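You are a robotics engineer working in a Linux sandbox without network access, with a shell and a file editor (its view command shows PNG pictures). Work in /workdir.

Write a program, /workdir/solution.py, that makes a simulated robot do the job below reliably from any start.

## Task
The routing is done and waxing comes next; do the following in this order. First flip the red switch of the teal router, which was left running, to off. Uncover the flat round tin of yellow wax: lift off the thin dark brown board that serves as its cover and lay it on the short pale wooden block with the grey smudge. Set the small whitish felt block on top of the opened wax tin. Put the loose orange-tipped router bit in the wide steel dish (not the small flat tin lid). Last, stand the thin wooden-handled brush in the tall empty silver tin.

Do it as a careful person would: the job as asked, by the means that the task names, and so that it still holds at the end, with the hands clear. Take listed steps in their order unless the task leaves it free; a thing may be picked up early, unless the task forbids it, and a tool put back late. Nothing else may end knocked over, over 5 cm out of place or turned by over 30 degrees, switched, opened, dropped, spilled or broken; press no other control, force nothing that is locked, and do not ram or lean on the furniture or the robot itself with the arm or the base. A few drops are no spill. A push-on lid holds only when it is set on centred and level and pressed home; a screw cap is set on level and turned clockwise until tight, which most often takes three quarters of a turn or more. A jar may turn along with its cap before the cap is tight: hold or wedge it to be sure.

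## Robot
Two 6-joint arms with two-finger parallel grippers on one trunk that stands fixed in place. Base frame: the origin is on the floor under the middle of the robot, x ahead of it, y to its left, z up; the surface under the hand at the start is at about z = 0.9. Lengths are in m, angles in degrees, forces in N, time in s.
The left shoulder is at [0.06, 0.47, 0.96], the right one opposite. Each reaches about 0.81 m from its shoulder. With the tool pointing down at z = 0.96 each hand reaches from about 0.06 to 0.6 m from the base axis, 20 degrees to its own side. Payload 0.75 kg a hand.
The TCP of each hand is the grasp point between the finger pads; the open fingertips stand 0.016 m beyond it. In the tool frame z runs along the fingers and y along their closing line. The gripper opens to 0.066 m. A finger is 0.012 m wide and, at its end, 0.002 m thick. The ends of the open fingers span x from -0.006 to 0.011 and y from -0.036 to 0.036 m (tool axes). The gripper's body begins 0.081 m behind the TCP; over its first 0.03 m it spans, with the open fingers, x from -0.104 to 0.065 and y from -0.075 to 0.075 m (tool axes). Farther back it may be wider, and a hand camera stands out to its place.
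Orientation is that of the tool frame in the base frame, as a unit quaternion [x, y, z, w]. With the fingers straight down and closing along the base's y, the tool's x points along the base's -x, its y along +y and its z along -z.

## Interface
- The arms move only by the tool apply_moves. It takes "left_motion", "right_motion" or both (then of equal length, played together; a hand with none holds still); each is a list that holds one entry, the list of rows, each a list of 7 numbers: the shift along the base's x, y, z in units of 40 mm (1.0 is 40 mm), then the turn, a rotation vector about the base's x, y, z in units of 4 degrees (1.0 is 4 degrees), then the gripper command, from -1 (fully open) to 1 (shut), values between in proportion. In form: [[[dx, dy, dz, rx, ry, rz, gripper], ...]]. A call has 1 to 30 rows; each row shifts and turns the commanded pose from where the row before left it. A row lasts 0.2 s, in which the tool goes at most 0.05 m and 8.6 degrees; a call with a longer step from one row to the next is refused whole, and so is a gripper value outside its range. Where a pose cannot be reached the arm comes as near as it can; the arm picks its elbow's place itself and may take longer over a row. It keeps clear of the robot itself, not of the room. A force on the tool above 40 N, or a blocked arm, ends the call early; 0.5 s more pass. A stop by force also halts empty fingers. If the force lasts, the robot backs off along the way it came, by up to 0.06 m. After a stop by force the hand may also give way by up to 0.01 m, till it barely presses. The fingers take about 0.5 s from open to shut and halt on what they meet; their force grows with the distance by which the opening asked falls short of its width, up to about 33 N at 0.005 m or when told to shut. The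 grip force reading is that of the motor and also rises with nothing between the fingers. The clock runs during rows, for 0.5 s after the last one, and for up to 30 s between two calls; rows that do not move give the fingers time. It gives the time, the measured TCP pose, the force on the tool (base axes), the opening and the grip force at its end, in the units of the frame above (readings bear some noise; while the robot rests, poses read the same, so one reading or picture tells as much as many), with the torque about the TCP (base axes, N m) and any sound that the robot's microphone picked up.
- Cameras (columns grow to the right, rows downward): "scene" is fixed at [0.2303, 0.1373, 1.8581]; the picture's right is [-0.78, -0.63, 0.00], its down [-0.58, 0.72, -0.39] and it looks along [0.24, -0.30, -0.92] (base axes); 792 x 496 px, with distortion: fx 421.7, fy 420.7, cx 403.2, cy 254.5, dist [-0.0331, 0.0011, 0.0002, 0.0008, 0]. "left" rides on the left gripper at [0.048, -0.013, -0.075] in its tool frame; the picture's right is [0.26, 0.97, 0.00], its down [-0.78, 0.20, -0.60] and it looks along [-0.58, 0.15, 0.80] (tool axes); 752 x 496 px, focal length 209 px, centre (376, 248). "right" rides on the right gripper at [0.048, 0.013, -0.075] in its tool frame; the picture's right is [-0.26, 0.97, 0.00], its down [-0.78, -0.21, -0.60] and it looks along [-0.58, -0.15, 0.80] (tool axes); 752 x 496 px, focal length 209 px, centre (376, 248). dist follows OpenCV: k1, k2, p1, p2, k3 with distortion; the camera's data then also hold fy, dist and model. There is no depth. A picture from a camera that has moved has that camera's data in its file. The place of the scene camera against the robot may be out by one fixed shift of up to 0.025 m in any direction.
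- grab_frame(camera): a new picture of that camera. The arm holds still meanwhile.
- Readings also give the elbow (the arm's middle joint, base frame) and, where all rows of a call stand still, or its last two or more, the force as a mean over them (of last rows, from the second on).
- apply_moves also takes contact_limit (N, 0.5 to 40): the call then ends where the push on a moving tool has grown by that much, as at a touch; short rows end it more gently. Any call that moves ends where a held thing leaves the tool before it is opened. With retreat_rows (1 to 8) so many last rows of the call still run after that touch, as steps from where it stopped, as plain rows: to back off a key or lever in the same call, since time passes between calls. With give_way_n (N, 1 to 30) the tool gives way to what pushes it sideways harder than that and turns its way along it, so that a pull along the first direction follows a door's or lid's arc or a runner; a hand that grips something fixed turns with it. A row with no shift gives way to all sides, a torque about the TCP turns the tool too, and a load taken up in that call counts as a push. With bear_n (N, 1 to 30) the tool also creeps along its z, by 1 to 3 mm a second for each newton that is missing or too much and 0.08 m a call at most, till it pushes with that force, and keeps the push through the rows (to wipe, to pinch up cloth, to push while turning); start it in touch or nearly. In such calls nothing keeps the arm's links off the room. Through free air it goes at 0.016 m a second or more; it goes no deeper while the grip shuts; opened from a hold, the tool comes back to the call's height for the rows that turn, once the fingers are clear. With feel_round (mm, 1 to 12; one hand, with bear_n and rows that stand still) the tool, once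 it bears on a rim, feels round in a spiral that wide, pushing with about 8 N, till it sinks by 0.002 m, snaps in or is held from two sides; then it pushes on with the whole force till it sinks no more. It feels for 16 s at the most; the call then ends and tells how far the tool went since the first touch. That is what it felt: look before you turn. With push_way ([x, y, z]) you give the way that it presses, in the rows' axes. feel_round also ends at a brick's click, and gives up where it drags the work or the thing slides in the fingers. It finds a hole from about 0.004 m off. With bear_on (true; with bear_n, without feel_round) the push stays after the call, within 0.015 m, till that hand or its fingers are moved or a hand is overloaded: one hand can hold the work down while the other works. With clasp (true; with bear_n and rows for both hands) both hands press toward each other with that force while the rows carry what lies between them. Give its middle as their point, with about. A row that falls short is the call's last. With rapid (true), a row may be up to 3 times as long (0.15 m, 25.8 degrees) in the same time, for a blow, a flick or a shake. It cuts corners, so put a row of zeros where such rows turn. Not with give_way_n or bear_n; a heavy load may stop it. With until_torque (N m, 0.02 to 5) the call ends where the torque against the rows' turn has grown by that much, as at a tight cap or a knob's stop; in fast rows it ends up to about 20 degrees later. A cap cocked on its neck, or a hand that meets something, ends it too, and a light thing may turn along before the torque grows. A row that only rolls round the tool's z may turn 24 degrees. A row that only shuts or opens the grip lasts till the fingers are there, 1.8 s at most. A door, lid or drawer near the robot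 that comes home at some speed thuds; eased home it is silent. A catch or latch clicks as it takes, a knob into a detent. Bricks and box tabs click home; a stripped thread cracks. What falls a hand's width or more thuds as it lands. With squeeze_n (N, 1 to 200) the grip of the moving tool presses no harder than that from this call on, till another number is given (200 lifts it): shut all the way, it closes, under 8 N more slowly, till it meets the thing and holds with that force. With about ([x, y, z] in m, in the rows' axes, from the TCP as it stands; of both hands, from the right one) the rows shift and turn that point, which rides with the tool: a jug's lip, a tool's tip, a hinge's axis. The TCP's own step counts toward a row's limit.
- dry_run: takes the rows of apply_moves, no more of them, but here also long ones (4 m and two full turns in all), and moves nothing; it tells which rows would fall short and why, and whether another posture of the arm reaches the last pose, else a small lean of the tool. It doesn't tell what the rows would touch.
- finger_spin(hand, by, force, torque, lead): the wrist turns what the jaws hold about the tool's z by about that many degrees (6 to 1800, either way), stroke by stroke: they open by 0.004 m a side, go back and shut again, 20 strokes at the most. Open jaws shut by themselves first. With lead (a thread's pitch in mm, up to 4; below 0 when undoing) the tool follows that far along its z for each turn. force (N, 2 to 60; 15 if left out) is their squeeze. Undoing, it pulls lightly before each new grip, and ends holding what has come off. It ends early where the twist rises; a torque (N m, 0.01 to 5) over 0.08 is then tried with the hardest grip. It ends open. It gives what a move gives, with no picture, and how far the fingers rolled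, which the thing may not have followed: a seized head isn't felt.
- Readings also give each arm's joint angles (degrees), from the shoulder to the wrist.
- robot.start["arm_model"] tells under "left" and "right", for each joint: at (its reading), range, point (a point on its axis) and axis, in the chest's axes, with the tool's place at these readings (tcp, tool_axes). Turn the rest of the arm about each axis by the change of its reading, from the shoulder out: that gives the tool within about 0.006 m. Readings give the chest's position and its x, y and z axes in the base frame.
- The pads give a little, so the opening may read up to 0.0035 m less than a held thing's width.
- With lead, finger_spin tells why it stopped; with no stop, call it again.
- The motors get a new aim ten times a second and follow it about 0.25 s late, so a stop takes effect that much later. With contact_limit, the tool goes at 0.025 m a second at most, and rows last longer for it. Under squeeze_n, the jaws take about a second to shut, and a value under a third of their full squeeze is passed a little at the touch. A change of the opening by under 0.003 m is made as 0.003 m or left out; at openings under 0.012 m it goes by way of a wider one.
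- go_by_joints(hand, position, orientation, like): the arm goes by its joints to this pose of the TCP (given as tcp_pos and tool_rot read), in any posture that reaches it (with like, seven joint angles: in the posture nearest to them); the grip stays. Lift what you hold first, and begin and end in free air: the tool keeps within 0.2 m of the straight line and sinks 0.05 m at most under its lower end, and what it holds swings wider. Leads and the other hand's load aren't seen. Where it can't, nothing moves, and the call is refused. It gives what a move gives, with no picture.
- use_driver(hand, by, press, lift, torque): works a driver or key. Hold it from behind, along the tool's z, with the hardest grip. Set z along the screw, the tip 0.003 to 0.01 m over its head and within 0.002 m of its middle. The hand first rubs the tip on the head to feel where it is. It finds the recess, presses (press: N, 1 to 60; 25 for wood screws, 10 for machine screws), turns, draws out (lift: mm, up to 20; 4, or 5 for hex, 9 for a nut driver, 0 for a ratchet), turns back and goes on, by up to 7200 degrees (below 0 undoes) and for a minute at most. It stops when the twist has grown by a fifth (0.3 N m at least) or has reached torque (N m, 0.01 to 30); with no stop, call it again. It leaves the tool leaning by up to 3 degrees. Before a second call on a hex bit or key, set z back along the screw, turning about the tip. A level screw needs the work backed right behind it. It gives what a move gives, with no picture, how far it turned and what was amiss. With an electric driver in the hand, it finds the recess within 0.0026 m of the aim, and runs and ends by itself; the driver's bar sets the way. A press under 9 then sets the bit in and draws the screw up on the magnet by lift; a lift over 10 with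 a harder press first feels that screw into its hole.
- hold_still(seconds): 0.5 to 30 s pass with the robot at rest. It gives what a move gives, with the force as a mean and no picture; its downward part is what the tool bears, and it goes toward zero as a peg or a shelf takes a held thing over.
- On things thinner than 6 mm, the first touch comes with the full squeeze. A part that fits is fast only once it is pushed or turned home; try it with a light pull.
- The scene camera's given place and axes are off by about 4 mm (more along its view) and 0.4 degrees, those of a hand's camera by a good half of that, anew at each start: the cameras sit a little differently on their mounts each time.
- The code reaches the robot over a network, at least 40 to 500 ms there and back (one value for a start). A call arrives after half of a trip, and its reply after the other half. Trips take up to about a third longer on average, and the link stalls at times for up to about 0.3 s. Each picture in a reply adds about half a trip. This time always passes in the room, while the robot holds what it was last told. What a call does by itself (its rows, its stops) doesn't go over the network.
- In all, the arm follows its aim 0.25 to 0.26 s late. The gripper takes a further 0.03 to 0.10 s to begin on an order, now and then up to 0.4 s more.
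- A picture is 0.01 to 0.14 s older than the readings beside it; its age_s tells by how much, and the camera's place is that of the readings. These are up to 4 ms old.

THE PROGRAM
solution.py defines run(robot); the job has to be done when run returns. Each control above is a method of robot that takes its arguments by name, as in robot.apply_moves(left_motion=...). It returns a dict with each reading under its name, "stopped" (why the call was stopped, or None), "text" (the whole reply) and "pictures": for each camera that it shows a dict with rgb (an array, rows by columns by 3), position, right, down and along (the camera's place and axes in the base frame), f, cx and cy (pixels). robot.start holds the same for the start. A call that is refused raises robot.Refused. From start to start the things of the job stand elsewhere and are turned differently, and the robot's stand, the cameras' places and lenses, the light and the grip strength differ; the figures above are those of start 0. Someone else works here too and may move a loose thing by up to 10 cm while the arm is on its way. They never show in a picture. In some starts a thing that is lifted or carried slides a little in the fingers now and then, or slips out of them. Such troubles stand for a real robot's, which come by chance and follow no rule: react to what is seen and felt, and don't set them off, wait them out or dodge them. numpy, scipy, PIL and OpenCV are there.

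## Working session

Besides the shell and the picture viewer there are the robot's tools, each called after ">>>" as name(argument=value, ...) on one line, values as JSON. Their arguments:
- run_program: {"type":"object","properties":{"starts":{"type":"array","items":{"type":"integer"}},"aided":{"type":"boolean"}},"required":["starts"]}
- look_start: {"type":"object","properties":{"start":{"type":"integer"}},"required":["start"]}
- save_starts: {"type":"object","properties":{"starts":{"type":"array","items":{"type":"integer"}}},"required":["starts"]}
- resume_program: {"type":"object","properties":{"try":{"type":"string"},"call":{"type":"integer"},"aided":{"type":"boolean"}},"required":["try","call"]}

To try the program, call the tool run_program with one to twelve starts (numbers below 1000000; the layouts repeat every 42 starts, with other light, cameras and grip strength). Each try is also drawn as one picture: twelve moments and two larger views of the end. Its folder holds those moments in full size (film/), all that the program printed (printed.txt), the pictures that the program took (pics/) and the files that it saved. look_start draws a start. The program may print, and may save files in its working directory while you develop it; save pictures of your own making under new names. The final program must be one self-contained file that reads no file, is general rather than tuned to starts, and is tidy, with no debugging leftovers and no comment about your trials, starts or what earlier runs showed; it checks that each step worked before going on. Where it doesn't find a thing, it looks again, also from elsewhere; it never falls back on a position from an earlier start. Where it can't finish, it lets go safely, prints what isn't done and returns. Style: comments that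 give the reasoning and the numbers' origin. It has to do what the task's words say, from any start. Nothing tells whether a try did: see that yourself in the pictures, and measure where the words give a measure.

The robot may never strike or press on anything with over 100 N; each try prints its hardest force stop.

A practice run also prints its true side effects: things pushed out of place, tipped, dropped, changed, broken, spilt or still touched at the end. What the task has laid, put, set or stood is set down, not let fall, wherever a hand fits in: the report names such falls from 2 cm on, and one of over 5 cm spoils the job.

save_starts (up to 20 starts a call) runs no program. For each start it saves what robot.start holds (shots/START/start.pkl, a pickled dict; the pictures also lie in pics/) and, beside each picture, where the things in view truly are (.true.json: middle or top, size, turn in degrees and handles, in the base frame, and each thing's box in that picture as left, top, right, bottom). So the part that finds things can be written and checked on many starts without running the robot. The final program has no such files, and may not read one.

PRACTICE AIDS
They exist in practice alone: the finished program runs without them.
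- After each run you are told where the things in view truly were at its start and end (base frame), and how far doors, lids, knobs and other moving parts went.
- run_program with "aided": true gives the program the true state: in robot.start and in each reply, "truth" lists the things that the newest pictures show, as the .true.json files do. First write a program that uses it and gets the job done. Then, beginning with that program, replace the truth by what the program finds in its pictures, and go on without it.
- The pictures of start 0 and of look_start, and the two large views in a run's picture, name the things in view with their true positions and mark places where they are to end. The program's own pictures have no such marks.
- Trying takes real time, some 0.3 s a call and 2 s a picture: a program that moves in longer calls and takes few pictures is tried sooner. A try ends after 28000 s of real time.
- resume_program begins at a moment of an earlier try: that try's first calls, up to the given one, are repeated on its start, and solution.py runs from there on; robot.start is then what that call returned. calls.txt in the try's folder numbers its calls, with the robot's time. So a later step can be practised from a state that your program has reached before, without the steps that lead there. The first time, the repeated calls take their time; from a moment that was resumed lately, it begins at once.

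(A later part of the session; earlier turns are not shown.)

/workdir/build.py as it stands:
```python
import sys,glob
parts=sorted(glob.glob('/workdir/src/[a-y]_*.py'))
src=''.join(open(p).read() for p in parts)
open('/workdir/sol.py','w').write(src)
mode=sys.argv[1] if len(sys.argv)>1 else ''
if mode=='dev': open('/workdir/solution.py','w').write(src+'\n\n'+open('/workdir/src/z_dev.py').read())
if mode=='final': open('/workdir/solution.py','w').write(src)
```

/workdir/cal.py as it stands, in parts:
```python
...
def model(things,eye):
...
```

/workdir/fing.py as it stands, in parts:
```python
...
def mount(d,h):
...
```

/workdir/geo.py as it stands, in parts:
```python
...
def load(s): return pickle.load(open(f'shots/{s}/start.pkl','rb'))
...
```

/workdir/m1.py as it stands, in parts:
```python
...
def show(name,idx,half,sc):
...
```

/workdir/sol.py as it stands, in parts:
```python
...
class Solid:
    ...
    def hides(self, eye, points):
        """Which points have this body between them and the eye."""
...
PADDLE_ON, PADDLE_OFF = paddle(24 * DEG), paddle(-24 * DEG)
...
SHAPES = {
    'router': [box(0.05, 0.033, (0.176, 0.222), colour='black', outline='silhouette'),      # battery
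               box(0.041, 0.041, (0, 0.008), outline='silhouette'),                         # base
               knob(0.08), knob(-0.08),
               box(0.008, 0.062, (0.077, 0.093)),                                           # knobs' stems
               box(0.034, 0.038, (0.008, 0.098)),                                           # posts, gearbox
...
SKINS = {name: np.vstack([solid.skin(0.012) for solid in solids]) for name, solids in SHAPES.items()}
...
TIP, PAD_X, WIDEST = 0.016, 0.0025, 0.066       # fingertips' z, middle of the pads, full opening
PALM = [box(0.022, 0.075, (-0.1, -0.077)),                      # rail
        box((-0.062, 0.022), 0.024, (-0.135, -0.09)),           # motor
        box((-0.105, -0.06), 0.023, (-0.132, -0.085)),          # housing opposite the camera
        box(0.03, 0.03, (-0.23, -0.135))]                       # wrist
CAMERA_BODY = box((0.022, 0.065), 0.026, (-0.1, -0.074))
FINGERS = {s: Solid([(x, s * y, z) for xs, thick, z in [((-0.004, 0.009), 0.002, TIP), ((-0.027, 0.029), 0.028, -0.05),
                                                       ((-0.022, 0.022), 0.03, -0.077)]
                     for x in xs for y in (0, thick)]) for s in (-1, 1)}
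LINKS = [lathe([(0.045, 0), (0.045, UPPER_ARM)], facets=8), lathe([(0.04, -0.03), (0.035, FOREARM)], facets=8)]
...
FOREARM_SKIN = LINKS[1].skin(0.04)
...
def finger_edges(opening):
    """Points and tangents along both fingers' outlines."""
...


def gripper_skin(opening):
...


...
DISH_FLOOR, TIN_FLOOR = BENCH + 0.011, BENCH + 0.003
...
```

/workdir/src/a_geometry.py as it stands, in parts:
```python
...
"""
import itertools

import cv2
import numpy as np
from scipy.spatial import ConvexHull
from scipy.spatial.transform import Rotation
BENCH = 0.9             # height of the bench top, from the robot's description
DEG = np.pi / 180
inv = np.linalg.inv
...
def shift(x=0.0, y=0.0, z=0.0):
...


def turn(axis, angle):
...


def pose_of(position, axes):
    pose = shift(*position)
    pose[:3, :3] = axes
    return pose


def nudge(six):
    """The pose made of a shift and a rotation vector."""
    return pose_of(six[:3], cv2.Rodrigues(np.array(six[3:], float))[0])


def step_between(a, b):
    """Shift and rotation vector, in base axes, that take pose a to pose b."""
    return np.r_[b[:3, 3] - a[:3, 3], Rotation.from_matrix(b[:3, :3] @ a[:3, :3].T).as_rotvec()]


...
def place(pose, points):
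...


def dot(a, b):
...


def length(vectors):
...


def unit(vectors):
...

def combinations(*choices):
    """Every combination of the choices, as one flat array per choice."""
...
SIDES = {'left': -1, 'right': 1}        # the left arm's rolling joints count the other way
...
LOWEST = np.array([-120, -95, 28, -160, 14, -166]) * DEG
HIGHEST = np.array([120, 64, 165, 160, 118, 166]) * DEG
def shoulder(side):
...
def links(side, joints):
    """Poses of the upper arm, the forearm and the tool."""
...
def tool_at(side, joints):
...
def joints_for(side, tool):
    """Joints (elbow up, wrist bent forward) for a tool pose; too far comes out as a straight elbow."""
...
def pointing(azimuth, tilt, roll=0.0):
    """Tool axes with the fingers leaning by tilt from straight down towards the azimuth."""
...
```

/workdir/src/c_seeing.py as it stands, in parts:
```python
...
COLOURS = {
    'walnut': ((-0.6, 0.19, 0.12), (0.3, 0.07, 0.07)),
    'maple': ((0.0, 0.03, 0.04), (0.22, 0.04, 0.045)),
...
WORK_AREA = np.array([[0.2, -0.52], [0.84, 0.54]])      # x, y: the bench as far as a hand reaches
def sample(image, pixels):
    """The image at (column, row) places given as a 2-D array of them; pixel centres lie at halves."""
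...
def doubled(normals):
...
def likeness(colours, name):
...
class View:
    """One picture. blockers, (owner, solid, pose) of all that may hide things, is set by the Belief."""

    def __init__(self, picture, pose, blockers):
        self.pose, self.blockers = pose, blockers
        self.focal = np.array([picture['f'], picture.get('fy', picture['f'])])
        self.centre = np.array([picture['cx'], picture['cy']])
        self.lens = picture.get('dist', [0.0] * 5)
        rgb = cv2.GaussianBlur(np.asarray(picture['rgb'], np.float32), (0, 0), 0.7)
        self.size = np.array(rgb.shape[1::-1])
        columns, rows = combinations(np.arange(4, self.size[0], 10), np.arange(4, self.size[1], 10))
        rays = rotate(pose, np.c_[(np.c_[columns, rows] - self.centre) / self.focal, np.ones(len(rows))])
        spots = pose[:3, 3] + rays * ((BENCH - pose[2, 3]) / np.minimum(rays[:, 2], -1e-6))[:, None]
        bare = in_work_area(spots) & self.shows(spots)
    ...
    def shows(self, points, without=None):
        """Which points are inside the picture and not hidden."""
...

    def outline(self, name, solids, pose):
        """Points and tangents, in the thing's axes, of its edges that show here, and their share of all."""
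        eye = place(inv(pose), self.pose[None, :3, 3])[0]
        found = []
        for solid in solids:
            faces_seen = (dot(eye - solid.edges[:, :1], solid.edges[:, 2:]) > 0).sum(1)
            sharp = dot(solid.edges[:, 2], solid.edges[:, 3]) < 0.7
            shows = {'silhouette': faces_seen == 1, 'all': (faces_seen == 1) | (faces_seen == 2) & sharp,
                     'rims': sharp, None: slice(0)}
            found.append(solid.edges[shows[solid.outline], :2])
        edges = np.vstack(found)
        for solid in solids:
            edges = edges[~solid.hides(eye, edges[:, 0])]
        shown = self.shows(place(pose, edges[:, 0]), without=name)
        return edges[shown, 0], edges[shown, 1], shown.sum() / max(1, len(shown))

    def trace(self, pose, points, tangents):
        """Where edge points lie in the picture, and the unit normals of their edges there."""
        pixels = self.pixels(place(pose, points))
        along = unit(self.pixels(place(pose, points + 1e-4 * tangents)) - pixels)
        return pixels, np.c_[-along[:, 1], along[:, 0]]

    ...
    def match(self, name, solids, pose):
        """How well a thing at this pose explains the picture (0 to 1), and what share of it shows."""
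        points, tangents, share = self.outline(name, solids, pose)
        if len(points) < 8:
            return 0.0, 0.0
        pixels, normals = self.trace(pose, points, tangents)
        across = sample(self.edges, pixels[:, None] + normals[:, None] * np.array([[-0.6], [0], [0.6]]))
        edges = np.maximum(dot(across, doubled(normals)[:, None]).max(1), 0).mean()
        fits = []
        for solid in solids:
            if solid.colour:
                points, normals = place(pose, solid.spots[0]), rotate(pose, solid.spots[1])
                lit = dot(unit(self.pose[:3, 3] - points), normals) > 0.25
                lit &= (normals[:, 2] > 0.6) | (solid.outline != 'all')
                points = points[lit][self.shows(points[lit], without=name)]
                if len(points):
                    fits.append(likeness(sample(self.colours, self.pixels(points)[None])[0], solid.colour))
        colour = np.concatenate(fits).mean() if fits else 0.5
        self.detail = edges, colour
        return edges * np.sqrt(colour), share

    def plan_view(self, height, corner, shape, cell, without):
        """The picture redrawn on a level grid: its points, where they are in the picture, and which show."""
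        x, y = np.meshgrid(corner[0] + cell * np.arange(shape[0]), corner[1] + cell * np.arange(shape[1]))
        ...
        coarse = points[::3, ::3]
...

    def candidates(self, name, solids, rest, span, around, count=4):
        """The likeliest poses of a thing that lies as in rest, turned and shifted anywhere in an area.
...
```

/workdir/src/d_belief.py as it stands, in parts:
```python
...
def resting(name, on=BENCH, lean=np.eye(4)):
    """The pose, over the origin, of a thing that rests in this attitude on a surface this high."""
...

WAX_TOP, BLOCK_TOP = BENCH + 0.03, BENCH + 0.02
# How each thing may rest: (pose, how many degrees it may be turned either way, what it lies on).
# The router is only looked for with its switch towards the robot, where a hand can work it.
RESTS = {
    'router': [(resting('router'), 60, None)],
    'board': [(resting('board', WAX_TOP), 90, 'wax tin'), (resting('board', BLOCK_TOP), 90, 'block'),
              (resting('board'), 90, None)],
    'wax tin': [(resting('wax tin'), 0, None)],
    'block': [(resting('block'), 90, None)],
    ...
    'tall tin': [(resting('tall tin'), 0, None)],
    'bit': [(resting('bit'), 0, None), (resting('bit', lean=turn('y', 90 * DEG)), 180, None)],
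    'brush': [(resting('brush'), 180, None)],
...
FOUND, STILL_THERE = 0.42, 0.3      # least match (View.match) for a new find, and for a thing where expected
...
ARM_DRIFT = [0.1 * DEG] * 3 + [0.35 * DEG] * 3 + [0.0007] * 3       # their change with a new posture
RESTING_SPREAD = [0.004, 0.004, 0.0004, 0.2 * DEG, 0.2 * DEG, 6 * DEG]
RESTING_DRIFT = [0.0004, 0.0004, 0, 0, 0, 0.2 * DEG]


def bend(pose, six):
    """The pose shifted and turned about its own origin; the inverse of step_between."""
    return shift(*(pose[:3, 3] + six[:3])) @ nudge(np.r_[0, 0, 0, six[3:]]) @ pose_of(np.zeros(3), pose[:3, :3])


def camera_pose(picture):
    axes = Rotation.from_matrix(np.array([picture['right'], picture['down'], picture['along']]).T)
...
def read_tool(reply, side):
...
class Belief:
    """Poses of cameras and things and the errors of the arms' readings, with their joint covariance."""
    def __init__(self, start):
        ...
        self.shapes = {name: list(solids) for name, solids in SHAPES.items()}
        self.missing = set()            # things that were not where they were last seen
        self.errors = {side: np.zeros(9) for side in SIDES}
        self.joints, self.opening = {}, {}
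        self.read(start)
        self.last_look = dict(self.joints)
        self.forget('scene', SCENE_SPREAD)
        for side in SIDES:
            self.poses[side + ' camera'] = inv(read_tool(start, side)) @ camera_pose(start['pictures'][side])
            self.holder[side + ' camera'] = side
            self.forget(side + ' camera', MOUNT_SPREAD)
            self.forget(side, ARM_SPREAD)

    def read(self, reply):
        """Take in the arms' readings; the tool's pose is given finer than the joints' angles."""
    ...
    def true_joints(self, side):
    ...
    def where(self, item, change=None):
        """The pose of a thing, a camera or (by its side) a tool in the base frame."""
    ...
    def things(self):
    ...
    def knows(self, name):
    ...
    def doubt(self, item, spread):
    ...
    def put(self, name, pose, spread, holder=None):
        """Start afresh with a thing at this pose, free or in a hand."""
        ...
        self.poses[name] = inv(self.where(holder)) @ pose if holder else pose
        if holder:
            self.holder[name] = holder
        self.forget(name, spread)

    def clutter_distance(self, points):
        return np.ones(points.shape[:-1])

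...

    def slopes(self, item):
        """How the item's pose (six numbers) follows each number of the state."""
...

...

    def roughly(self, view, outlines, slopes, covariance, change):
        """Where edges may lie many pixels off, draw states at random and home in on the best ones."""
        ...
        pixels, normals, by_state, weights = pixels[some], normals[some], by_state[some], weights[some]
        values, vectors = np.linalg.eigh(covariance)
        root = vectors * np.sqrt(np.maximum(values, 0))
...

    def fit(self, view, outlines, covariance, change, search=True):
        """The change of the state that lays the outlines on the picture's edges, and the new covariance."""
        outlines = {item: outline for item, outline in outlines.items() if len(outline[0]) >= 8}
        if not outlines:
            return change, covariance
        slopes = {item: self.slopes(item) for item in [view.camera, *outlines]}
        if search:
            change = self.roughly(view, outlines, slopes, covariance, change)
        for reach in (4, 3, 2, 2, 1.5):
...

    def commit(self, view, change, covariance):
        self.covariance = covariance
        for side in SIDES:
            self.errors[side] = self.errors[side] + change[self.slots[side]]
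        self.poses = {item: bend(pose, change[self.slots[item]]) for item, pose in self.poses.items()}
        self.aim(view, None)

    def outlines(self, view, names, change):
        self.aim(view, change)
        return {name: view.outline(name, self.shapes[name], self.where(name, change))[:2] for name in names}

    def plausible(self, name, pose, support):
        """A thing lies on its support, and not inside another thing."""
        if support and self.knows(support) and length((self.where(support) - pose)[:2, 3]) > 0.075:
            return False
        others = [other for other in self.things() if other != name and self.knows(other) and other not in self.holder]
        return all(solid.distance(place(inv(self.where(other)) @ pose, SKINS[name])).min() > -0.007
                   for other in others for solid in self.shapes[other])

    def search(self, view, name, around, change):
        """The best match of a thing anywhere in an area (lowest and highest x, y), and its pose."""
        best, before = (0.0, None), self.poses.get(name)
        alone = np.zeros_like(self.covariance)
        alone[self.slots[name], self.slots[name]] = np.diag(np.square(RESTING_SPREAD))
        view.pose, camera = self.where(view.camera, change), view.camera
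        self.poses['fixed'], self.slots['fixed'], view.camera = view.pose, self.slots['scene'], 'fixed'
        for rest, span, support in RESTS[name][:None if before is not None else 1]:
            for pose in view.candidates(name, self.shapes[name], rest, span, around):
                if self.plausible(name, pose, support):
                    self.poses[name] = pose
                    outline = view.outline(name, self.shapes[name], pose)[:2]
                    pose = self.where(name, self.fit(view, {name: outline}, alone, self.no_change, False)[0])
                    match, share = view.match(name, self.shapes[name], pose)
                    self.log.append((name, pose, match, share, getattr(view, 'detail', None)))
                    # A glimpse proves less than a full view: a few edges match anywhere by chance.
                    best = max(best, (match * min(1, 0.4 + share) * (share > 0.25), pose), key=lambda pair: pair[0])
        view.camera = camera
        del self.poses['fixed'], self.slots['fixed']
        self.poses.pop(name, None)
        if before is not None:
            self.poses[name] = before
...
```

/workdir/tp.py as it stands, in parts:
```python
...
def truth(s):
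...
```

```bash
cd /workdir; cat tp.py; cat tplan.py; cat ts.py; cat explore_head.py
```

```text
import sys,json,time,pickle,numpy as np,cv2
from sol import *
from geo import load
np.set_printoptions(precision=2,suppress=True,linewidth=220)
TN={'router':'plunge router','board':'walnut scrap','wax tin':'open wax tin','block':'maple offcut','dish':'steel parts dish','tall tin':'brush tin','bit':'widest router bit','brush':'glue brush','felt':'hard felt block'}
def truth(s):
    D={}
    for c in('left','right','scene'):
        for x in json.load(open(f'shots/{s}/pics/000_{c}.true.json'))['things']: D[x['name']]=x
    return tposes(D.values())
def tposes(L):
    D={x['name']:x for x in L}; T={}
    for n,t in TN.items():
        if t in D:
            x=D[t]; T[n]=shift(*x['centre'])@turn('z',x['yaw']*DEG)
            if n=='router': T[n]=shift(*x['centre'][:2],BENCH)@turn('z',(x['yaw']+90)*DEG)
    if 'router' not in T and 'blue-banded battery' in D: x=D['blue-banded battery']; T['router']=shift(*x['centre'][:2],BENCH)@turn('z',(x['yaw']+90)*DEG)
    return T
def draw(B,view,pic,seen=(),sc=1):
    im=cv2.resize(np.ascontiguousarray(pic['rgb'][:,:,::-1]),None,fx=sc,fy=sc,interpolation=cv2.INTER_CUBIC)
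    for n in B.things():
        P,T,sh=view.outline(n,B.shapes[n],B.where(n))
        col=(0,0,255) if n in B.missing else (0,255,0) if n in seen else (0,255,255)
        for q in view.pixels(place(B.where(n),P))*sc: cv2.circle(im,(int(q[0]),int(q[1])),0,col,1)
    return im
def yawerr(n,A,Bt):
    if n in('wax tin','dish','tall tin','bit'): return 0
    e=(np.arctan2(A[1,0],A[0,0])-np.arctan2(Bt[1,0],Bt[0,0]))/DEG; m=360 if n in('brush','router') else 180
    return (e+m/2)%m-m/2
if __name__=='__main__':
    TR={};FA={}
    for s in eval(sys.argv[1]):
        d=load(s); T=truth(s); t=time.time(); B=Belief(d); view,seen=B.observe('scene',d['pictures']['scene']); t=time.time()-t
        off=np.median([B.where(n)[:2,3]-T[n][:2,3] for n in seen if n in T],0)
        o=f'{s:2d} {t:.1f}s off {off*1e3}'
        for n in SHAPES:
            if n not in T: continue
            if n not in seen: o+=f' MISS {n}'
            else:
                e=length(B.where(n)[:2,3]-T[n][:2,3]-off)*1e3; y=yawerr(n,B.where(n),T[n])
                if e>8 or abs(y)>5: o+=f' BAD {n} {e:.0f} {y:.0f}'
            good=[(m,sh,*de) for nn,p,m,sh,de in B.log if nn==n and p is not None and length(p[:2,3]-T[n][:2,3]-off)<.01 and abs(yawerr(n,p,T[n]))<10]
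            bad=[(m*min(1,.4+sh),sh,*de,*p[:2,3],s) for nn,p,m,sh,de in B.log if nn==n and p is not None and sh>.25 and not(length(p[:2,3]-T[n][:2,3]-off)<.01 and abs(yawerr(n,p,T[n]))<10)]
            if good: TR.setdefault(n,[]).append((*max(good),s))
            if bad: FA.setdefault(n,[]).append(max(bad))
        print(o,flush=True); cv2.imwrite(f'v/s{s}.png',draw(B,view,d['pictures']['scene'],seen))
    for n in SHAPES:
        a=np.array(sorted(TR.get(n,[]))); b=np.array(sorted(FA.get(n,[]))[::-1]); print(n,len(a),'median',np.median(a,0),'\n  worst',*a[:4],'\n  false',*b[:4])
from tp import *
def desc(T): return 'az %4.0f tilt %2.0f camz %4.1f'%(np.arctan2(T[1,2],T[0,2])/DEG,np.arccos(-T[2,2])/DEG,T[2,0])
def world(s):
    B=Belief(load(s)); T=truth(s)
    if 'router' not in T: T['router']=shift(.55,.1,BENCH)
    for n in T: B.put(n,T[n],RESTING_SPREAD)
    return B
if __name__=='__main__':
  for s in eval(sys.argv[1]):
    B=world(s); P=Planner(B)
    for n,dn in DESTINATION.items():
        t=time.time(); G=goals(n,B.where(dn)); r=P.pick(n,G,dn)
        if r is None: print(s,n,'NONE %.1fs'%(time.time()-t)); B.put(n,G[0][0],RESTING_SPREAD); continue
        side,tool,leg=r; grip=inv(tool)@B.where(n)
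        if n=='bit':
            tl,gr,_=grasps(n,B.where(n)); grip=gr[np.abs(tl-tool).sum((1,2)).argmin()]
        e,l2,c=P.leave(side,n,grip,G,dn)
        g1=P.gaps(side,P.joints(side,tool)[None],GAPE[n],None,None,('bench',n,'wax tin' if n=='board' else ''))[0]; g2=P.gaps(side,P.joints(side,e)[None],GAPE[n],n,grip,('bench',dn))[0]
        print(f'{s:2d} {n:5s} {side:5s} cost {P.cost:4.1f} {time.time()-t:4.1f}s pick',desc(tool),np.round(P.joints(side,tool)/DEG).astype(int),'at',np.round(inv(grip)[:2,3]*1e3).astype(int),'gap %2.0f'%(g1[2:].min()*1e3),'| put',desc(e),np.round(P.joints(side,e)/DEG).astype(int),'gap %2.0f'%(g2[2:].min()*1e3),'yaw %.0f'%yawerr(n,e@grip,B.where(dn)) if n=='board' else '',flush=True)
        B.put(n,e@grip,RESTING_SPREAD)
from tp import *
log=pickle.load(open(sys.argv[1]+'/log.pkl','rb')); d=log[0][1]; T=tposes(d['truth']); B=Belief(d); ims=[]
def rep(cam,p):
    t=time.time(); view,seen=B.observe(cam,p); ims.append(draw(B,view,p,seen)); cv2.imwrite(f'v/c{len(ims)-1}.png',ims[-1])
    print(len(ims)-1,cam,'%.1fs'%(time.time()-t),' '.join(f'{n}:{m:.2f}/{sh:.1f}' for n,pp,m,sh,de in B.log if pp is None and sh>.15),'| new',[n for n in seen if any(l[0]==n and l[1] is not None for l in B.log)],'missing',B.missing)
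    print('      err',' '.join(f'{n}{np.round((B.where(n)-T[n])[:3,3]*1e3).astype(int)}' for n in B.things() if n in T),np.round(B.errors[cam][:6]/DEG,1) if cam in SIDES else '')
for tag,r,c in log[1:]:
    if 'left_tcp_pos' in r: B.read(r)
    if tag in('cal','scene'):
        if not ims and tag!='scene': B.read(d); rep('scene',d['pictures']['scene']); B.read(last)
        rep(*list(r['pictures'].items())[0])
    if 'left_tcp_pos' in r: last=r
import pickle,time
class Ex:
    def __init__(s,robot):
        s.r=robot; s.last=robot.start; s.log=[('start',robot.start,None)]
        s.cmd={h:[np.array(robot.start[h+'_tcp_pos']),Rot.from_quat(robot.start[h+'_tool_rot']).as_matrix()] for h in('left','right')}
        s.g={'left':-1,'right':-1}
    def rows(s,h,p,R,n):
        p0,R0=s.cmd[h]; rv=np.degrees(Rot.from_matrix(R@R0.T).as_rotvec())
        return [[*((p-p0)/n/0.04),*(rv/n/4),s.g[h]] for _ in range(n)]
    def go(s,tag,v=0.03,w=6,still=2,kw={},**goal):
        n=1
        for h,(p,R) in goal.items():
            p0,R0=s.cmd[h]
            n=max(n,int(np.ceil(np.linalg.norm(np.array(p)-p0)/v)),int(np.ceil(np.degrees(Rot.from_matrix(R@R0.T).magnitude())/w)))
        a={h+'_motion':[[[float(x) for x in r] for r in s.rows(h,np.array(p),R,n)]+[[0,0,0,0,0,0,s.g[h]]]*still] for h,(p,R) in goal.items()}
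        t=time.time(); r=s.r.apply_moves(**a,**kw); s.last=r
        for h,(p,R) in goal.items():
            s.cmd[h]=[np.array(p,float),R]
            print(tag,h,'n',n,'t',r['t'],'real %.1f'%(time.time()-t),'err',np.round((np.array(r[h+'_tcp_pos'])-p)*1e3,1),np.round(np.degrees(Rot.from_matrix(Rot.from_quat(r[h+'_tool_rot']).as_matrix()@R.T).as_rotvec()),1),'F',r[h+'_contact_force'],'q',r[h+'_joint angles'],r['stopped'],list(r.get('pictures',{})))
        s.log.append((tag,r,{h:[x.copy() for x in s.cmd[h]] for h in s.cmd})); return r
    def pic(s,tag,cam):
        r=s.r.grab_frame(camera=cam); s.log.append((tag,r,None)); return r
    def save(s): pickle.dump(s.log,open('log.pkl','wb'))
```

View /workdir/start0/pics/000_scene.png

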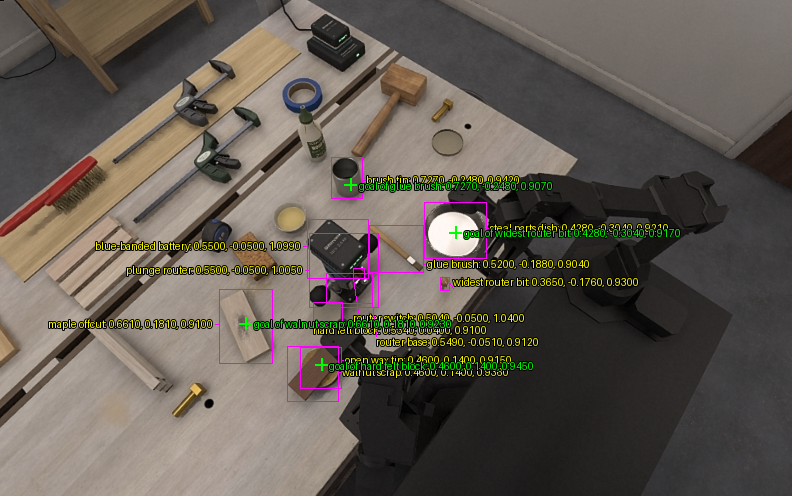

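```bash
cd /workdir; df -h . | tail -1; ls runs runs/006 runs/006/pics | head -40; python3 - <<'E'
import pickle
log=pickle.load(open('runs/006/log.pkl','rb'))
for tag,r,c in log[1:5]:
    print(tag, r.get('text','')[:900]); print({k:(v if k!='rgb' else 0) for p in r.get('pictures',{}).values() for k,v in p.items()})
print(log[0][1]['truth'][:3])
E
```

```text
/dev/vda        252G  2.0G   80G   3% /
runs:
003_start0
004_start13
005_start13
006_start2ls: cannot access 'runs/006': No such file or directory
ls: cannot access 'runs/006/pics': No such file or directory
Traceback (most recent call last):
  File "<stdin>", line 2, in <module>
FileNotFoundError: [Errno 2] No such file or directory: 'runs/006/log.pkl'
```

```bash
cd /workdir; ls runs/006_start2 runs/006_start2/pics | head -40; cat runs/006_start2/calls.txt | head -12; python3 - <<'E'
import pickle
log=pickle.load(open('runs/006_start2/log.pkl','rb'))
for tag,r,c in log[1:4]:
    print(tag, r.get('text','')[:1100]); print({k:(v if k!='rgb' else 0) for p in r.get('pictures',{}).values() for k,v in p.items()})
print(log[0][1]['truth'][:3])
E
```

```text
runs/006_start2:
cal.pkl
calls.txt
film
film.png
log.pkl
pics
printed.txt
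solution.py

runs/006_start2/pics:
000_left.json
000_left.png
000_right.json
000_right.png
000_scene.json
000_scene.png
002_scene.json
002_scene.png
004_right.json
004_right.png
006_right.json
006_right.png
009_right.json
009_right.png
011_right.json
011_right.png
014_right.json
014_right.png
016_right.json
016_right.png
018_right.json
018_right.png
021_right.json
021_right.png
023_right.json
023_right.png
026_right.json
026_right.png
028_right.json
1 4.2 s apply_moves
2 4.4 s grab_frame
3 6.5 s go_by_joints
4 6.7 s grab_frame
5 8.9 s apply_moves
6 9.1 s grab_frame
7 11.7 s apply_moves
8 11.9 s grab_frame
9 14.9 s apply_moves
10 15.1 s grab_frame
11 17.1 s apply_moves
12 17.3 s grab_frame
park t: 4.2
left_tcp_pos: [0.2482, 0.5985, 1.1993]
left_tool_rot: [-0.258, 0.966, 0.0, 0.003]
left_contact_force: [-6.7, -5.1, -12.9]
left_mean force: [-6.75, -5.81, -12.35]
left_wrist_torque: [0.27, -0.28, 0.02]
left_opening: 0.066
left_grip_force: 0.0
left_joint angles: [-34.4, -18.8, 0.0, 81.9, 0.1, 116.7, -4.5]
left_elbow: [0.0269, 0.447, 1.2632]
right_tcp_pos: [0.2475, -0.6021, 1.2042]
right_tool_rot: [0.26, 0.966, 0.008, 0.003]
right_contact_force: [-7.1, 7.1, -15.7]
right_mean force: [-7.48, 5.71, -13.98]
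right_wrist_torque: [-0.2, -0.1, -0.07]
right_opening: 0.066
right_grip_force: 0.0
right_joint angles: [-36.0, -17.9, 0.0, 80.0, 1.1, 117.9, -5.4]
right_elbow: [0.0309, -0.449, 1.2638]
left joints allow a turn about the tool's z of: [170.0, -180.0]
right joints allow a turn about the tool's z of: [180.0, -170.0]
chest position: [-0.0001, -0.0001, 0.96]
chest axes: [[1.0, 0.0, 0.0], [0.0, 1.0, 0.0], [0.0, 0.0, 1.0]]
{}
scene taken
{'position': array([0.2195, 0.4031, 2.28  ]), 'right': array([-0.8497, -0.5273,  0.    ]), 'down': array([-0.4786,  0.7713, -0.4196]), 'along': array([ 0.2212, -0.3565, -0.9077]), 'f': 660.9, 'cx': 403.2, 'cy': 254.5, 'fy': 659.2, 'dist': array([-0.0331,  0.0011,  0.0002,  0.0008,  0.    ]), 'model': 'radial', 'age_s': 0.082, 'rgb': 0}
j t: 6.5
left_tcp_pos: [0.2483, 0.5987, 1.1997]
left_tool_rot: [-0.258, 0.966, 0.0, 0.003]
left_contact_force: [-4.5, -4.8, -9.9]
left_wrist_torque: [0.23, -0.31, 0.04]
left_opening: 0.066
left_grip_force: 0.1
left_joint angles: [-34.5, -18.8, 0.0, 81.8, 0.1, 116.7, -4.5]
left_elbow: [0.0269, 0.447, 1.2632]
right_tcp_pos: [0.3487, -0.3515, 1.1498]
right_tool_rot: [-0.173, 0.985, 0.002, -0.001]
right_contact_force: [-0.8, -0.4, 5.5]
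right_wrist_torque: [-0.08, 0.47, 0.05]
right_opening: 0.066
right_grip_force: 0.0
right_joint angles: [22.2, -6.5, 0.0, 80.1, 0.2, 106.6, 2.3]
right_elbow: [0.0831, -0.4609, 1.2649]
chest position: [-0.0001, -0.0001, 0.96]
chest axes: [[1.0, 0.0, 0.0], [0.0, 1.0, 0.0], [0.0, 0.0, 1.0]]
{}
[{'name': 'router switch', 'centre': [0.504, -0.05, 1.04], 'moves': 'turns', 'axis': [0.0, 1.0, 0.0], 'pivot': [0.514, -0.05, 1.035], 'now': 24.0, 'shut_open': [-24.0, 24.0]}, {'name': 'walnut scrap', 'centre': [0.46, 0.14, 0.936], 'size': [0.14, 0.05, 0.012], 'yaw': -90.0, 'tilt': 0, 'foot_top_z': [0.93, 0.942]}, {'name': 'maple offcut', 'centre': [0.601, 0.227, 0.91], 'size': [0.16, 0.058, 0.02], 'yaw': -45.0, 'tilt': 0, 'foot_top_z': [0.9, 0.92]}]
```

```bash
cd /workdir; cp -r src src_bak1
python3 - <<'E'
import re
p='src/a_geometry.py'; s=open(p).read()
s=s.replace("import itertools\n","import copy\nimport itertools\nfrom collections import namedtuple\n")
s=s.replace("from scipy.spatial import ConvexHull","from scipy import ndimage\nfrom scipy.spatial import ConvexHull")
s=s.replace('''def pose_of(position, axes):
    pose = shift(*position)
    pose[:3, :3] = axes
    return pose


def nudge(six):
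    """The pose made of a shift and a rotation vector."""
    return pose_of(six[:3], cv2.Rodrigues(np.array(six[3:], float))[0])
''','''def pose_of(position, axes):
    pose = shift(*np.moveaxis(position, -1, 0))
    pose[..., :3, :3] = axes
    return pose


def bend(pose, step):
    """The pose shifted and turned about its own origin by a step (shift, rotation vector), or by each of many."""
    return pose_of(pose[:3, 3] + step[..., :3], Rotation.from_rotvec(step[..., 3:]).as_matrix() @ pose[:3, :3])
''')
s=s.replace('''    """Shift and rotation vector, in base axes, that take pose a to pose b."""
    return np.r_[b[:3, 3] - a[:3, 3], Rotation.from_matrix(b[:3, :3] @ a[:3, :3].T).as_rotvec()]
''','''    """The step, in base axes, that bends pose a into pose b."""
    turned = Rotation.from_matrix(b[..., :3, :3] @ np.swapaxes(a[..., :3, :3], -1, -2))
    return np.concatenate([(b - a)[..., :3, 3], turned.as_rotvec()], -1)


def apart(a, b):
    """How far two poses differ, counting a turn by what it does to a point 0.05 m out."""
    return length((b - a)[..., :3, 3]) + 0.05 * np.sqrt(((b - a)[..., :3, :3] ** 2).sum((-1, -2)) / 2)
''')
open(p,'w').write(s)

p='src/c_seeing.py'; s=open(p).read()
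s=s.replace("""    'walnut':""","""    'bench': ((-0.15, 0.0, 0.0), (0.25, 0.03, 0.04)),       # its shadows included
    'walnut':""")
s=s.replace('''    """One picture. blockers, (owner, solid, pose) of all that may hide things, is set by the Belief."""

    def __init__(self, picture, pose, blockers):
        self.pose, self.blockers = pose, blockers
''','''    """One picture, with its camera's name and pose and the (owner, solid, pose) of all that may hide things."""

    def __init__(self, picture, camera, pose, blockers):
        self.camera, self.pose, self.blockers = camera, pose, blockers
''')
s=s.replace('''    def plan_view(''','''    def share_of(self, colour, points):
        """What share of these points, as far as they show, has this colour; None if hardly any show."""
        points = points[self.shows(points)]
        if len(points) > 5:
            return (likeness(sample(self.colours, self.pixels(points)[None])[0], colour) > 0.05).mean()

    def sift(self, solids, poses, count=4):
        """The few of many poses at which a thing's edges and colours fit best, heedless of what hides it."""
        eyes = place(inv(poses), self.pose[None, :3, 3])
        edges = np.vstack([solid.edges for solid in solids if solid.outline])
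        edges = edges[::len(edges) // 150 + 1]
        on_rim = (dot(eyes[:, :, None] - edges[:, :1], edges[:, 2:]) > 0).sum(-1) == 1
        pixels, normals = self.trace(poses, edges[:, 0], edges[:, 1])
        found = dot(sample(cv2.GaussianBlur(self.edges, (0, 0), 1.5), pixels), doubled(normals))
        score = (found * on_rim).sum(1) / on_rim.sum(1)
        for solid in solids:
            if solid.colour:
                pixels = self.pixels(place(poses, solid.spots[0][::10]))
                score += 0.3 * likeness(sample(self.colours, pixels), solid.colour).mean(1) / len(solids)
        return poses[np.argsort(-score)[:count]]

    def plan_view(''')
s=s.replace("return pixels, np.c_[-along[:, 1], along[:, 0]]","return pixels, along[..., ::-1] * [-1, 1]")
s=s.replace("        self.detail = edges, colour\n","")
open(p,'w').write(s)

p='src/d_belief.py'; s=open(p).read()
s=s.replace('''def bend(pose, six):
    """The pose shifted and turned about its own origin; the inverse of step_between."""
    return shift(*(pose[:3, 3] + six[:3])) @ nudge(np.r_[0, 0, 0, six[3:]]) @ pose_of(np.zeros(3), pose[:3, :3])


''','')
s=s.replace('''RESTING_DRIFT = [0.0004, 0.0004, 0, 0, 0, 0.2 * DEG]
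''','''RESTING_DRIFT = [0.0004, 0.0004, 0, 0, 0, 0.2 * DEG]
NUDGED_SPREAD = [0.003, 0.003, 0.0003, 0, 0, 3 * DEG]
# In the tool's axes: the pads fix a thing along their closing line, but it may slide and swing between them.
HELD_SPREAD = [0.003, 0.0007, 0.003, 1.5 * DEG, 5 * DEG, 1.5 * DEG]
MAP_CORNER, MAP_CELL, MAP_SHAPE = np.array([0.15, -0.7]), 0.005, (170, 280)
CLUTTER_TOP = BENCH + 0.05          # the other tools on the bench lie lower than this
''')
s=s.replace('''        self.joints, self.opening = {}, {}
        self.read(start)
''','''        self.clutter = np.ones(MAP_SHAPE[::-1])     # from each cell of the bench to the nearest unknown thing
        self.bare = np.zeros(MAP_SHAPE[::-1], bool)
        self.joints, self.opening, self.mount = {}, {}, {}
        self.read(start)
''')
s=s.replace('''            self.poses[side + ' camera'] = inv(read_tool(start, side)) @ camera_pose(start['pictures'][side])
            self.holder[side + ' camera'] = side
''','''            self.mount[side] = inv(read_tool(start, side)) @ camera_pose(start['pictures'][side])
            self.poses[side + ' camera'], self.holder[side + ' camera'] = self.mount[side], side
''')
i=s.index("    def clutter_distance"); j=s.index("    def slopes")
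s=s[:i]+'''    def changed(self, change):
        """A copy of this belief with its state changed by so much."""
        other = copy.copy(self)
        other.errors = {side: errors + change[self.slots[side]] for side, errors in self.errors.items()}
        other.poses = {item: bend(pose, change[self.slots[item]]) for item, pose in self.poses.items()}
        other.holder, other.missing, other.covariance = dict(self.holder), set(self.missing), self.covariance.copy()
        return other

    def blockers(self, camera):
        bodies = [(name, solid, self.where(name)) for name in self.things() if self.knows(name)
                  for solid in self.shapes[name]]
        for side in SIDES:
            tool = self.where(side)
            bodies += [(side, FINGERS[s], tool @ shift(y=s * self.opening[side] / 2)) for s in FINGERS]
            bodies += [(side, solid, tool) for solid in PALM + [CAMERA_BODY] * (camera != side + ' camera')]
            bodies += [(side, solid, pose) for solid, pose in zip(LINKS, links(side, self.true_joints(side)))]
        return bodies

    def aim(self, view):
        """Bring the view's camera pose and blockers in line with this belief."""
        view.pose, view.blockers = self.where(view.camera), self.blockers(view.camera)

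    def map_bench(self, view):
        """Note where the scene camera shows bare bench, and where things that have no model."""
        self.aim(view)
        _, pixels, shown = view.plan_view(BENCH, MAP_CORNER, MAP_SHAPE, MAP_CELL, None)
        bare = likeness(sample(view.colours, pixels), 'bench') > 0.03
        self.bare = ndimage.binary_closing(bare & (shown > 0), iterations=2)
        # Specks under 25 mm are grain, dog holes and the known things' fringes. What reaches the
        # map's near side is the floor and the robot, which lie lower than the bench.
        parts, _ = ndimage.label(ndimage.binary_opening(~bare & (shown > 0), np.ones((5, 5))))
        clutter = (parts > 0) & ~np.isin(parts, parts[:, :10])
        if clutter.any():
            self.clutter = ndimage.distance_transform_edt(~clutter) * MAP_CELL

    def mapped(self, grid, points):
        cells = np.clip(np.round((points[..., :2] - MAP_CORNER) / MAP_CELL).astype(int), 0, np.array(MAP_SHAPE) - 1)
        return grid[cells[..., 1], cells[..., 0]]

    def clutter_distance(self, points):
        return np.maximum(self.mapped(self.clutter, points), points[..., 2] - CLUTTER_TOP)

'''+s[j:]
s=s.replace('''    def fit(self, view, outlines, covariance, change, search=True):''','''    def fit(self, view, outlines, change=None, search=True):''')
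s=s.replace('''        if not outlines:
            return change, covariance
''','''        change, covariance = self.no_change if change is None else change, self.covariance
        if not outlines:
            return change, covariance
''')
s=s.replace("self.roughly(view, outlines, slopes, covariance, change)","self.roughly(view, outlines, slopes, change)").replace("def roughly(self, view, outlines, slopes, covariance, change)","def roughly(self, view, outlines, slopes, change)").replace("np.linalg.eigh(covariance)","np.linalg.eigh(self.covariance)")
i=s.index("    def commit")
s=s[:i]+'''    def commit(self, view, change, covariance):
        other = self.changed(change)
        self.errors, self.poses, self.covariance = other.errors, other.poses, covariance
        self.aim(view)

    def outlines(self, view, names):
        self.aim(view)
        return {name: view.outline(name, self.shapes[name], self.where(name))[:2] for name in names}

    def plausible(self, view, name, pose, support):
        """A thing lies on its support, or with bench round it, and not inside another thing."""
        if support and self.knows(support) and length((self.where(support) - pose)[:2, 3]) > 0.075:
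            return False
        skin = place(pose, SKINS[name])
        around = skin[:, :2] + 0.02 * unit(skin[:, :2] - pose[:2, 3]) + 0.02 * np.sign(skin[:, :2] - pose[:2, 3])
        bare = view.share_of('bench', np.c_[around, np.full(len(around), BENCH)])
        if not support and bare is not None and bare < 0.4:
            return False
        others = [other for other in self.things() if other != name and self.knows(other) and other not in self.holder]
        return all(solid.distance(place(inv(self.where(other)), skin)).min() > -0.007
                   for other in others for solid in self.shapes[other])

    def best_of(self, view, name, poses, spread):
        """Fit a thing alone from each of these poses; the best match and its pose."""
        best, trial = (0.0, None), self.changed(self.no_change)
        trial.covariance[:] = 0
        for pose in poses:
            trial.put(name, pose, spread, self.holder.get(name))
            pose = trial.where(name, trial.fit(view, {name: view.outline(name, self.shapes[name], pose)[:2]}, search=False)[0])
            match, share = view.match(name, self.shapes[name], pose)
            # A glimpse proves less than a full view: a few edges match anywhere by chance.
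            best = max(best, (match * min(1, 0.4 + share) * (share > 0.25), pose), key=lambda pair: pair[0])
        return best

    def search(self, view, name, everywhere):
        """The best match of a thing, and its pose: in the hand, near where it was, or all over the bench."""
        self.aim(view)
        if name in self.holder:
            tool = self.where(self.holder[name])
            steps = self.random.standard_normal((3000, 6)) * HELD_SPREAD * [3, 1, 3, 1, 3, 1]
            return self.best_of(view, name, view.sift(self.shapes[name], tool @ bend(self.poses[name], steps)), HELD_SPREAD)
        if name == 'wax tin' and name not in self.poses:    # told from the dish of yellow glue by its cover
            if not self.knows('board'):
                return 0.0, None
            area = self.where('board')[:2, 3] + [[-0.04], [0.04]]
        elif everywhere or name not in self.poses:
            area = WORK_AREA
        else:       # the other worker moves things by up to 0.1 m
            area = self.where(name)[:2, 3] + [[-0.14], [0.14]]
        poses = [pose for rest, span, support in RESTS[name][:None if name in self.handled else 1]
                 for pose in view.candidates(name, self.shapes[name], rest, span, area)
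                 if self.plausible(view, name, pose, support)]
        return self.best_of(view, name, poses, RESTING_SPREAD)

    def observe(self, camera, picture, wanted=(), everywhere=False):
        """Learn from a picture, and search it for the wanted things. Returns the view and what it shows."""
        if camera in SIDES:
            side, camera = camera, camera + ' camera'
            self.joints[side] = joints_for(side, camera_pose(picture) @ inv(self.mount[side]))
            self.doubt(side, np.multiply(ARM_DRIFT, min(1, 0.2 + length(self.joints[side] - self.last_look[side]))))
            self.last_look[side] = self.joints[side]
        view = View(picture, camera, self.where(camera), self.blockers(camera))
        if camera != 'scene' and self.opening[side] > 0.06:
            self.commit(view, *self.fit(view, {side: finger_edges(self.opening[side])}))
        for name in self.things():
            self.doubt(name, HELD_SPREAD if name in self.holder else NUDGED_SPREAD if name in wanted else RESTING_DRIFT)
        known = [name for name in self.things() if self.knows(name) and view.suits(self.where(name))]
        change, _ = self.fit(view, self.outlines(view, known))
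        guess, seen = self.changed(change), []
        for name in SHAPES:
            guess.aim(view)
            match, share = view.match(name, self.shapes[name], guess.where(name)) if name in known else (0, 0)
            rival, pose = guess.search(view, name, everywhere) if name in wanted else (0, None)
            if rival >= (STILL_THERE if name in self.holder else FOUND) and rival > match + 0.08:
                holder = self.holder.get(name)
                guess.put(name, pose, HELD_SPREAD, holder)
                self.put(name, pose, np.multiply(HELD_SPREAD, 3) if holder else np.multiply(RESTING_SPREAD, [10, 10, 1, 1, 1, 1]), holder)
                self.poses[name], change[self.slots[name]] = guess.poses[name], 0
                seen.append(name)
            elif match >= STILL_THERE and share > 0.15:
                seen.append(name)
            elif name in wanted and share > 0.4 and name not in self.holder:
                self.missing.add(name)
        self.commit(view, *self.fit(view, guess.outlines(view, seen), change, search=False))
        return view, seen


'''
s=s.replace("        self.missing = set()            # things that were not where they were last seen\n","        self.missing = set()            # things that were not where they were last seen\n        self.handled = set()            # things that may no longer lie as they were left for the robot\n")
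s=s.replace("change, _ = self.fit(view, self.outlines(view, known))","change = self.fit(view, self.outlines(view, known))[0].copy()")
s=s.replace("""        if holder:
            self.holder[name] = holder
        self.forget""","""        if holder:
            self.holder[name] = holder
        self.forget""")
s=s.replace("""    'bit': [(resting('bit'), 0, None), (resting('bit', lean=turn('y', 90 * DEG)), 180, None)],""","""    'bit': [(resting('bit'), 0, None), (resting('bit', lean=BIT_LYING), 180, None),
            (resting('bit', DISH_FLOOR, BIT_LYING), 180, 'dish')],""")
s=s.replace("WAX_TOP, BLOCK_TOP = BENCH + 0.03, BENCH + 0.02\n","WAX_TOP, BLOCK_TOP, DISH_FLOOR, TIN_FLOOR = BENCH + np.array([0.03, 0.02, 0.011, 0.003])\nBIT_LYING = turn('y', 90 * DEG)\n")
open(p,'w').write(s)

p='src/c_seeing.py'; s=open(p).read()
s=s.replace('''    def outline(self''','''    def suits(self, pose):
        """Whether a thing here is seen from above (20 degrees) and large enough (3 mm a pixel) to be judged."""
        ray = self.pose[:3, 3] - pose[:3, 3]
        return length(ray) < 0.15 or ray[2] > 0.34 * length(ray) and length(ray) < 0.0032 * self.focal[0]

    def outline(self''')
open(p,'w').write(s)
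E
cat > src/e_planner.py <<'E'
# ---------------------------------------------------------------- planning

DESTINATION = {'board': 'block', 'felt': 'wax tin', 'bit': 'dish', 'brush': 'tall tin'}
WIDTH = {'board': 0.05, 'felt': 0.045, 'bit': 0.018, 'brush': 0.013}        # where it is gripped
GAPE = {'board': WIDEST, 'felt': WIDEST, 'bit': 0.046, 'brush': 0.042}      # jaws on the way in and out
STAND_OFF = 0.07        # back along the fingers: from there the hand's camera sees the thing between them
ROOM = 0.02             # a gap that is safe with all errors of sight and motion together
UP = np.array([0.0, 0.0, 1.0])
# Out to the side and high: the scene camera sees past the arm, and the other arm has the bench to itself.
PARK = np.array([-35, -18, 80, 0, 112, -5]) * DEG
SWING = np.array([0.6, 0.6, 0.45, 0.2, 0.25, 0.12])     # how far each joint carries the hand, per radian

# Where the tool takes or leaves a thing, the thing's pose in the tool, and the loaded leg's two corners.
Station = namedtuple('Station', 'cost side tool grip leg')
NOWHERE = Station(np.inf, None, None, None, None)


def grasps(name, pose):
    """Ways to take a thing: the tool's poses, the thing's poses in the tool, and their drawbacks.

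    The jaws close across the thing's narrow side (y) and may lean about that line. A skew of the
    jaws is a last resort for a thing in a corner.
    """
    standing = name == 'bit' and pose[2, 2] > 0.7
    # The board and felt are best held in the middle. The brush is held where 0.1 m of its handle
    # stays free to go into the tin. The bit is held by its head; standing, from any side.
    places = {'board': [0, -0.02, 0.02, -0.04, 0.04], 'felt': [0, -0.01, 0.01, -0.02, 0.02],
              'brush': [0.03, 0.052, 0, -0.04, -0.07], 'bit': [0]}[name]
    skews = np.arange(0, 180, 15) if standing else [0, -12, 12, -24, 24] if name == 'felt' else [0, -10, 10]
    along, skew, tilt, flip = combinations(places, np.array(skews) * DEG, np.arange(-72, 73, 8) * DEG, [0, np.pi])
    drawback = 2 * ((along - places[0]) / SKINS[name][:, 0].max()) ** 2 + 0.5 * tilt ** 2
    if standing:
        pose = pose @ turn('z', skew)
        seat = pose @ shift(z=0.0175)
    else:
        drawback += (skew / (10 * DEG)) ** 2
        if name == 'bit':       # lying, it is spun about its axis so that x points down
            pose = pose @ turn('z', np.arctan2(-pose[2, 1], -pose[2, 0]))
        seat = (pose @ shift(z=0.0175) @ turn('y', -90 * DEG) if name == 'bit' else pose @ shift(along)) @ turn('z', skew)
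    # The lower corner of the 12 mm wide fingertips goes to 1 mm over the board's underside (the tin
    # is below), 5 mm over the felt's, and right down to the bench for the brush, which is 8 mm thin.
    # The bit's head lies 7 mm inside the tips.
    lowest = {'board': -0.005, 'felt': -0.005, 'brush': -0.004, 'bit': -0.008}[name]
    inside = 0.007 if name == 'bit' else 0.0
    height = lowest + 0.005 * np.abs(np.sin(tilt)) + inside * np.cos(tilt)
    tools = (seat @ shift(z=np.maximum(height, 0) if name == 'bit' else height) @ pointing(0.0, tilt, flip)
             @ shift(-PAD_X, 0, inside - TIP))
    return tools, inv(tools) @ pose, drawback


def settled(name, poses, level):
    """The poses moved up or down till the thing just touches a surface at this level."""
    return shift(z=level - place(poses, SKINS[name])[..., 2].min(-1)) @ poses


def goals(name, destination):
    """Poses in which a thing may be let go at its destination, and their drawbacks."""
    over = shift(*destination[:3, 3]) @ turn('z', np.arctan2(destination[1, 0], destination[0, 0]))
    yaws = np.arange(0, 360, 15) * DEG
    if name == 'board':         # best along the block and in its middle
        yaw, slide, lean = combinations(yaws, [0, -0.025, 0.025], np.array([0, -6, 6]) * DEG)
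        poses = settled(name, over @ shift(slide) @ turn('z', yaw) @ turn('y', lean), BLOCK_TOP)
        return poses, 1.2 * np.abs(np.sin(yaw)) + 30 * np.abs(slide) + 15 * np.abs(lean)
    if name == 'felt':
        yaw, lean = combinations(yaws, np.array([0, -8, 8, -16, 16]) * DEG)
        return settled(name, over @ turn('z', yaw) @ turn('y', lean), WAX_TOP), 8 * np.abs(lean)
    if name == 'bit':           # laid down: on its 6 mm shank it would topple as the jaws open
        yaw, lean = combinations(yaws, np.array([-90, -80, -70, -60, 60, 70, 80, 90]) * DEG)
        poses = settled(name, over @ turn('z', yaw) @ turn('y', lean) @ shift(z=-0.01), DISH_FLOOR)
        return poses, 5 * np.cos(lean) ** 2
    # Bristles up. Crossing the tin's axis at half its depth, the handle keeps off both rim and wall.
    yaw, lean = combinations(yaws, np.array([0, -9, 9, -18, 18]) * DEG)
    poses = settled(name, over @ turn('z', yaw) @ turn('y', lean - 90 * DEG) @ shift(0.086 - 0.042), TIN_FLOOR)
    return poses, 6 * lean ** 2


def strain(joints):
    """How awkward postures are: near the joints' ends or with the forearm rolled over; inf if impossible."""
    margin = np.minimum(joints - LOWEST, HIGHEST - joints)
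    cost = (np.clip(1 - margin / (15 * DEG), 0, 1) ** 2).sum(-1) + 0.15 * joints[..., 3] ** 2
    return np.where(margin.min(-1) < 0, np.inf, cost)


def smooth(joints):
    """Whether no joint leaps along a way (the last axis but one), as it would round its range's end."""
    return np.abs(np.diff(joints, axis=-2)).max((-1, -2)) < 50 * DEG


def tightness(gaps, room):
    return np.clip(1 - gaps / room, 0, None) ** 2


def cheapest(bounds, full_cost, batch, patience):
    """The index with the least full cost, and that cost, given lower bounds; None if all are inf."""
    order = np.argsort(bounds)[:np.isfinite(bounds).sum()]
    best, least = None, np.inf
    for first in range(0, min(len(order), 12 * patience), batch):
        some = order[first:first + batch]
        if bounds[some[0]] >= least - 0.2 - first / patience:   # the longer the search, the less is left to gain
            break
        costs = full_cost(some)
        if costs.min() < least:
            best, least = some[costs.argmin()], costs.min()
    return best, least


class Planner:
    """Chooses grasps, set-downs, viewpoints and ways, all in true joints and poses."""

    def __init__(self, belief):
        self.belief = belief

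    def joints(self, side, tools):
        return joints_for(side, shift(*-self.belief.errors[side][6:]) @ tools)

    def distances(self, points, name):
        """From points to a thing, as far as they are within twice ROOM of it."""
        pose = self.belief.where(name)
        extent = place(pose, SKINS[name])
        near = ((points > extent.min(0) - 2 * ROOM) & (points < extent.max(0) + 2 * ROOM)).all(-1)
        distance, local = np.full(near.shape, 2 * ROOM), place(inv(pose), points[near])
        distance[near] = np.min([solid.distance(local) for solid in self.belief.shapes[name]], 0)
        return distance

    def gaps(self, side, joints, opening, load=None, grips=None, touch=()):
        """The gap (up to twice ROOM) to the bench, the clutter and each thing, for each set of joints.

        What is listed in touch may be met by the fingertips and the load, but not by the rest.
        """
        belief = self.belief
        _, fore, tool = links(side, joints.reshape(-1, 6))
        hand = gripper_skin(opening)
        hand = hand[np.argsort(hand[:, 2])]
        firm = len(FOREARM_SKIN) + (hand[:, 2] < -0.012).sum()
        parts = [place(fore, FOREARM_SKIN), place(tool, hand)]
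        if load:
            parts.append(place(tool @ np.broadcast_to(grips, joints.shape[:-1] + (4, 4)).reshape(-1, 4, 4), SKINS[load]))
        cloud = np.concatenate(parts, 1) + belief.errors[side][6:]
        # The load may start out touching its neighbours, so it is granted the error of sight.
        slack = np.where(np.arange(cloud.shape[1]) < len(FOREARM_SKIN) + len(hand), 0, 0.005)
        gaps = [(cloud[..., 2] - BENCH + slack)[:, :firm if 'bench' in touch else None].min(1),
                np.maximum(belief.clutter_distance(cloud).min(1), 0.008)]       # known only roughly: never a bar
        for name in belief.things():
            if name != load and name not in belief.holder:
                some = slice(firm if name in touch else None)
                gaps.append((self.distances(cloud[:, some], name) + slack[some]).min(1))
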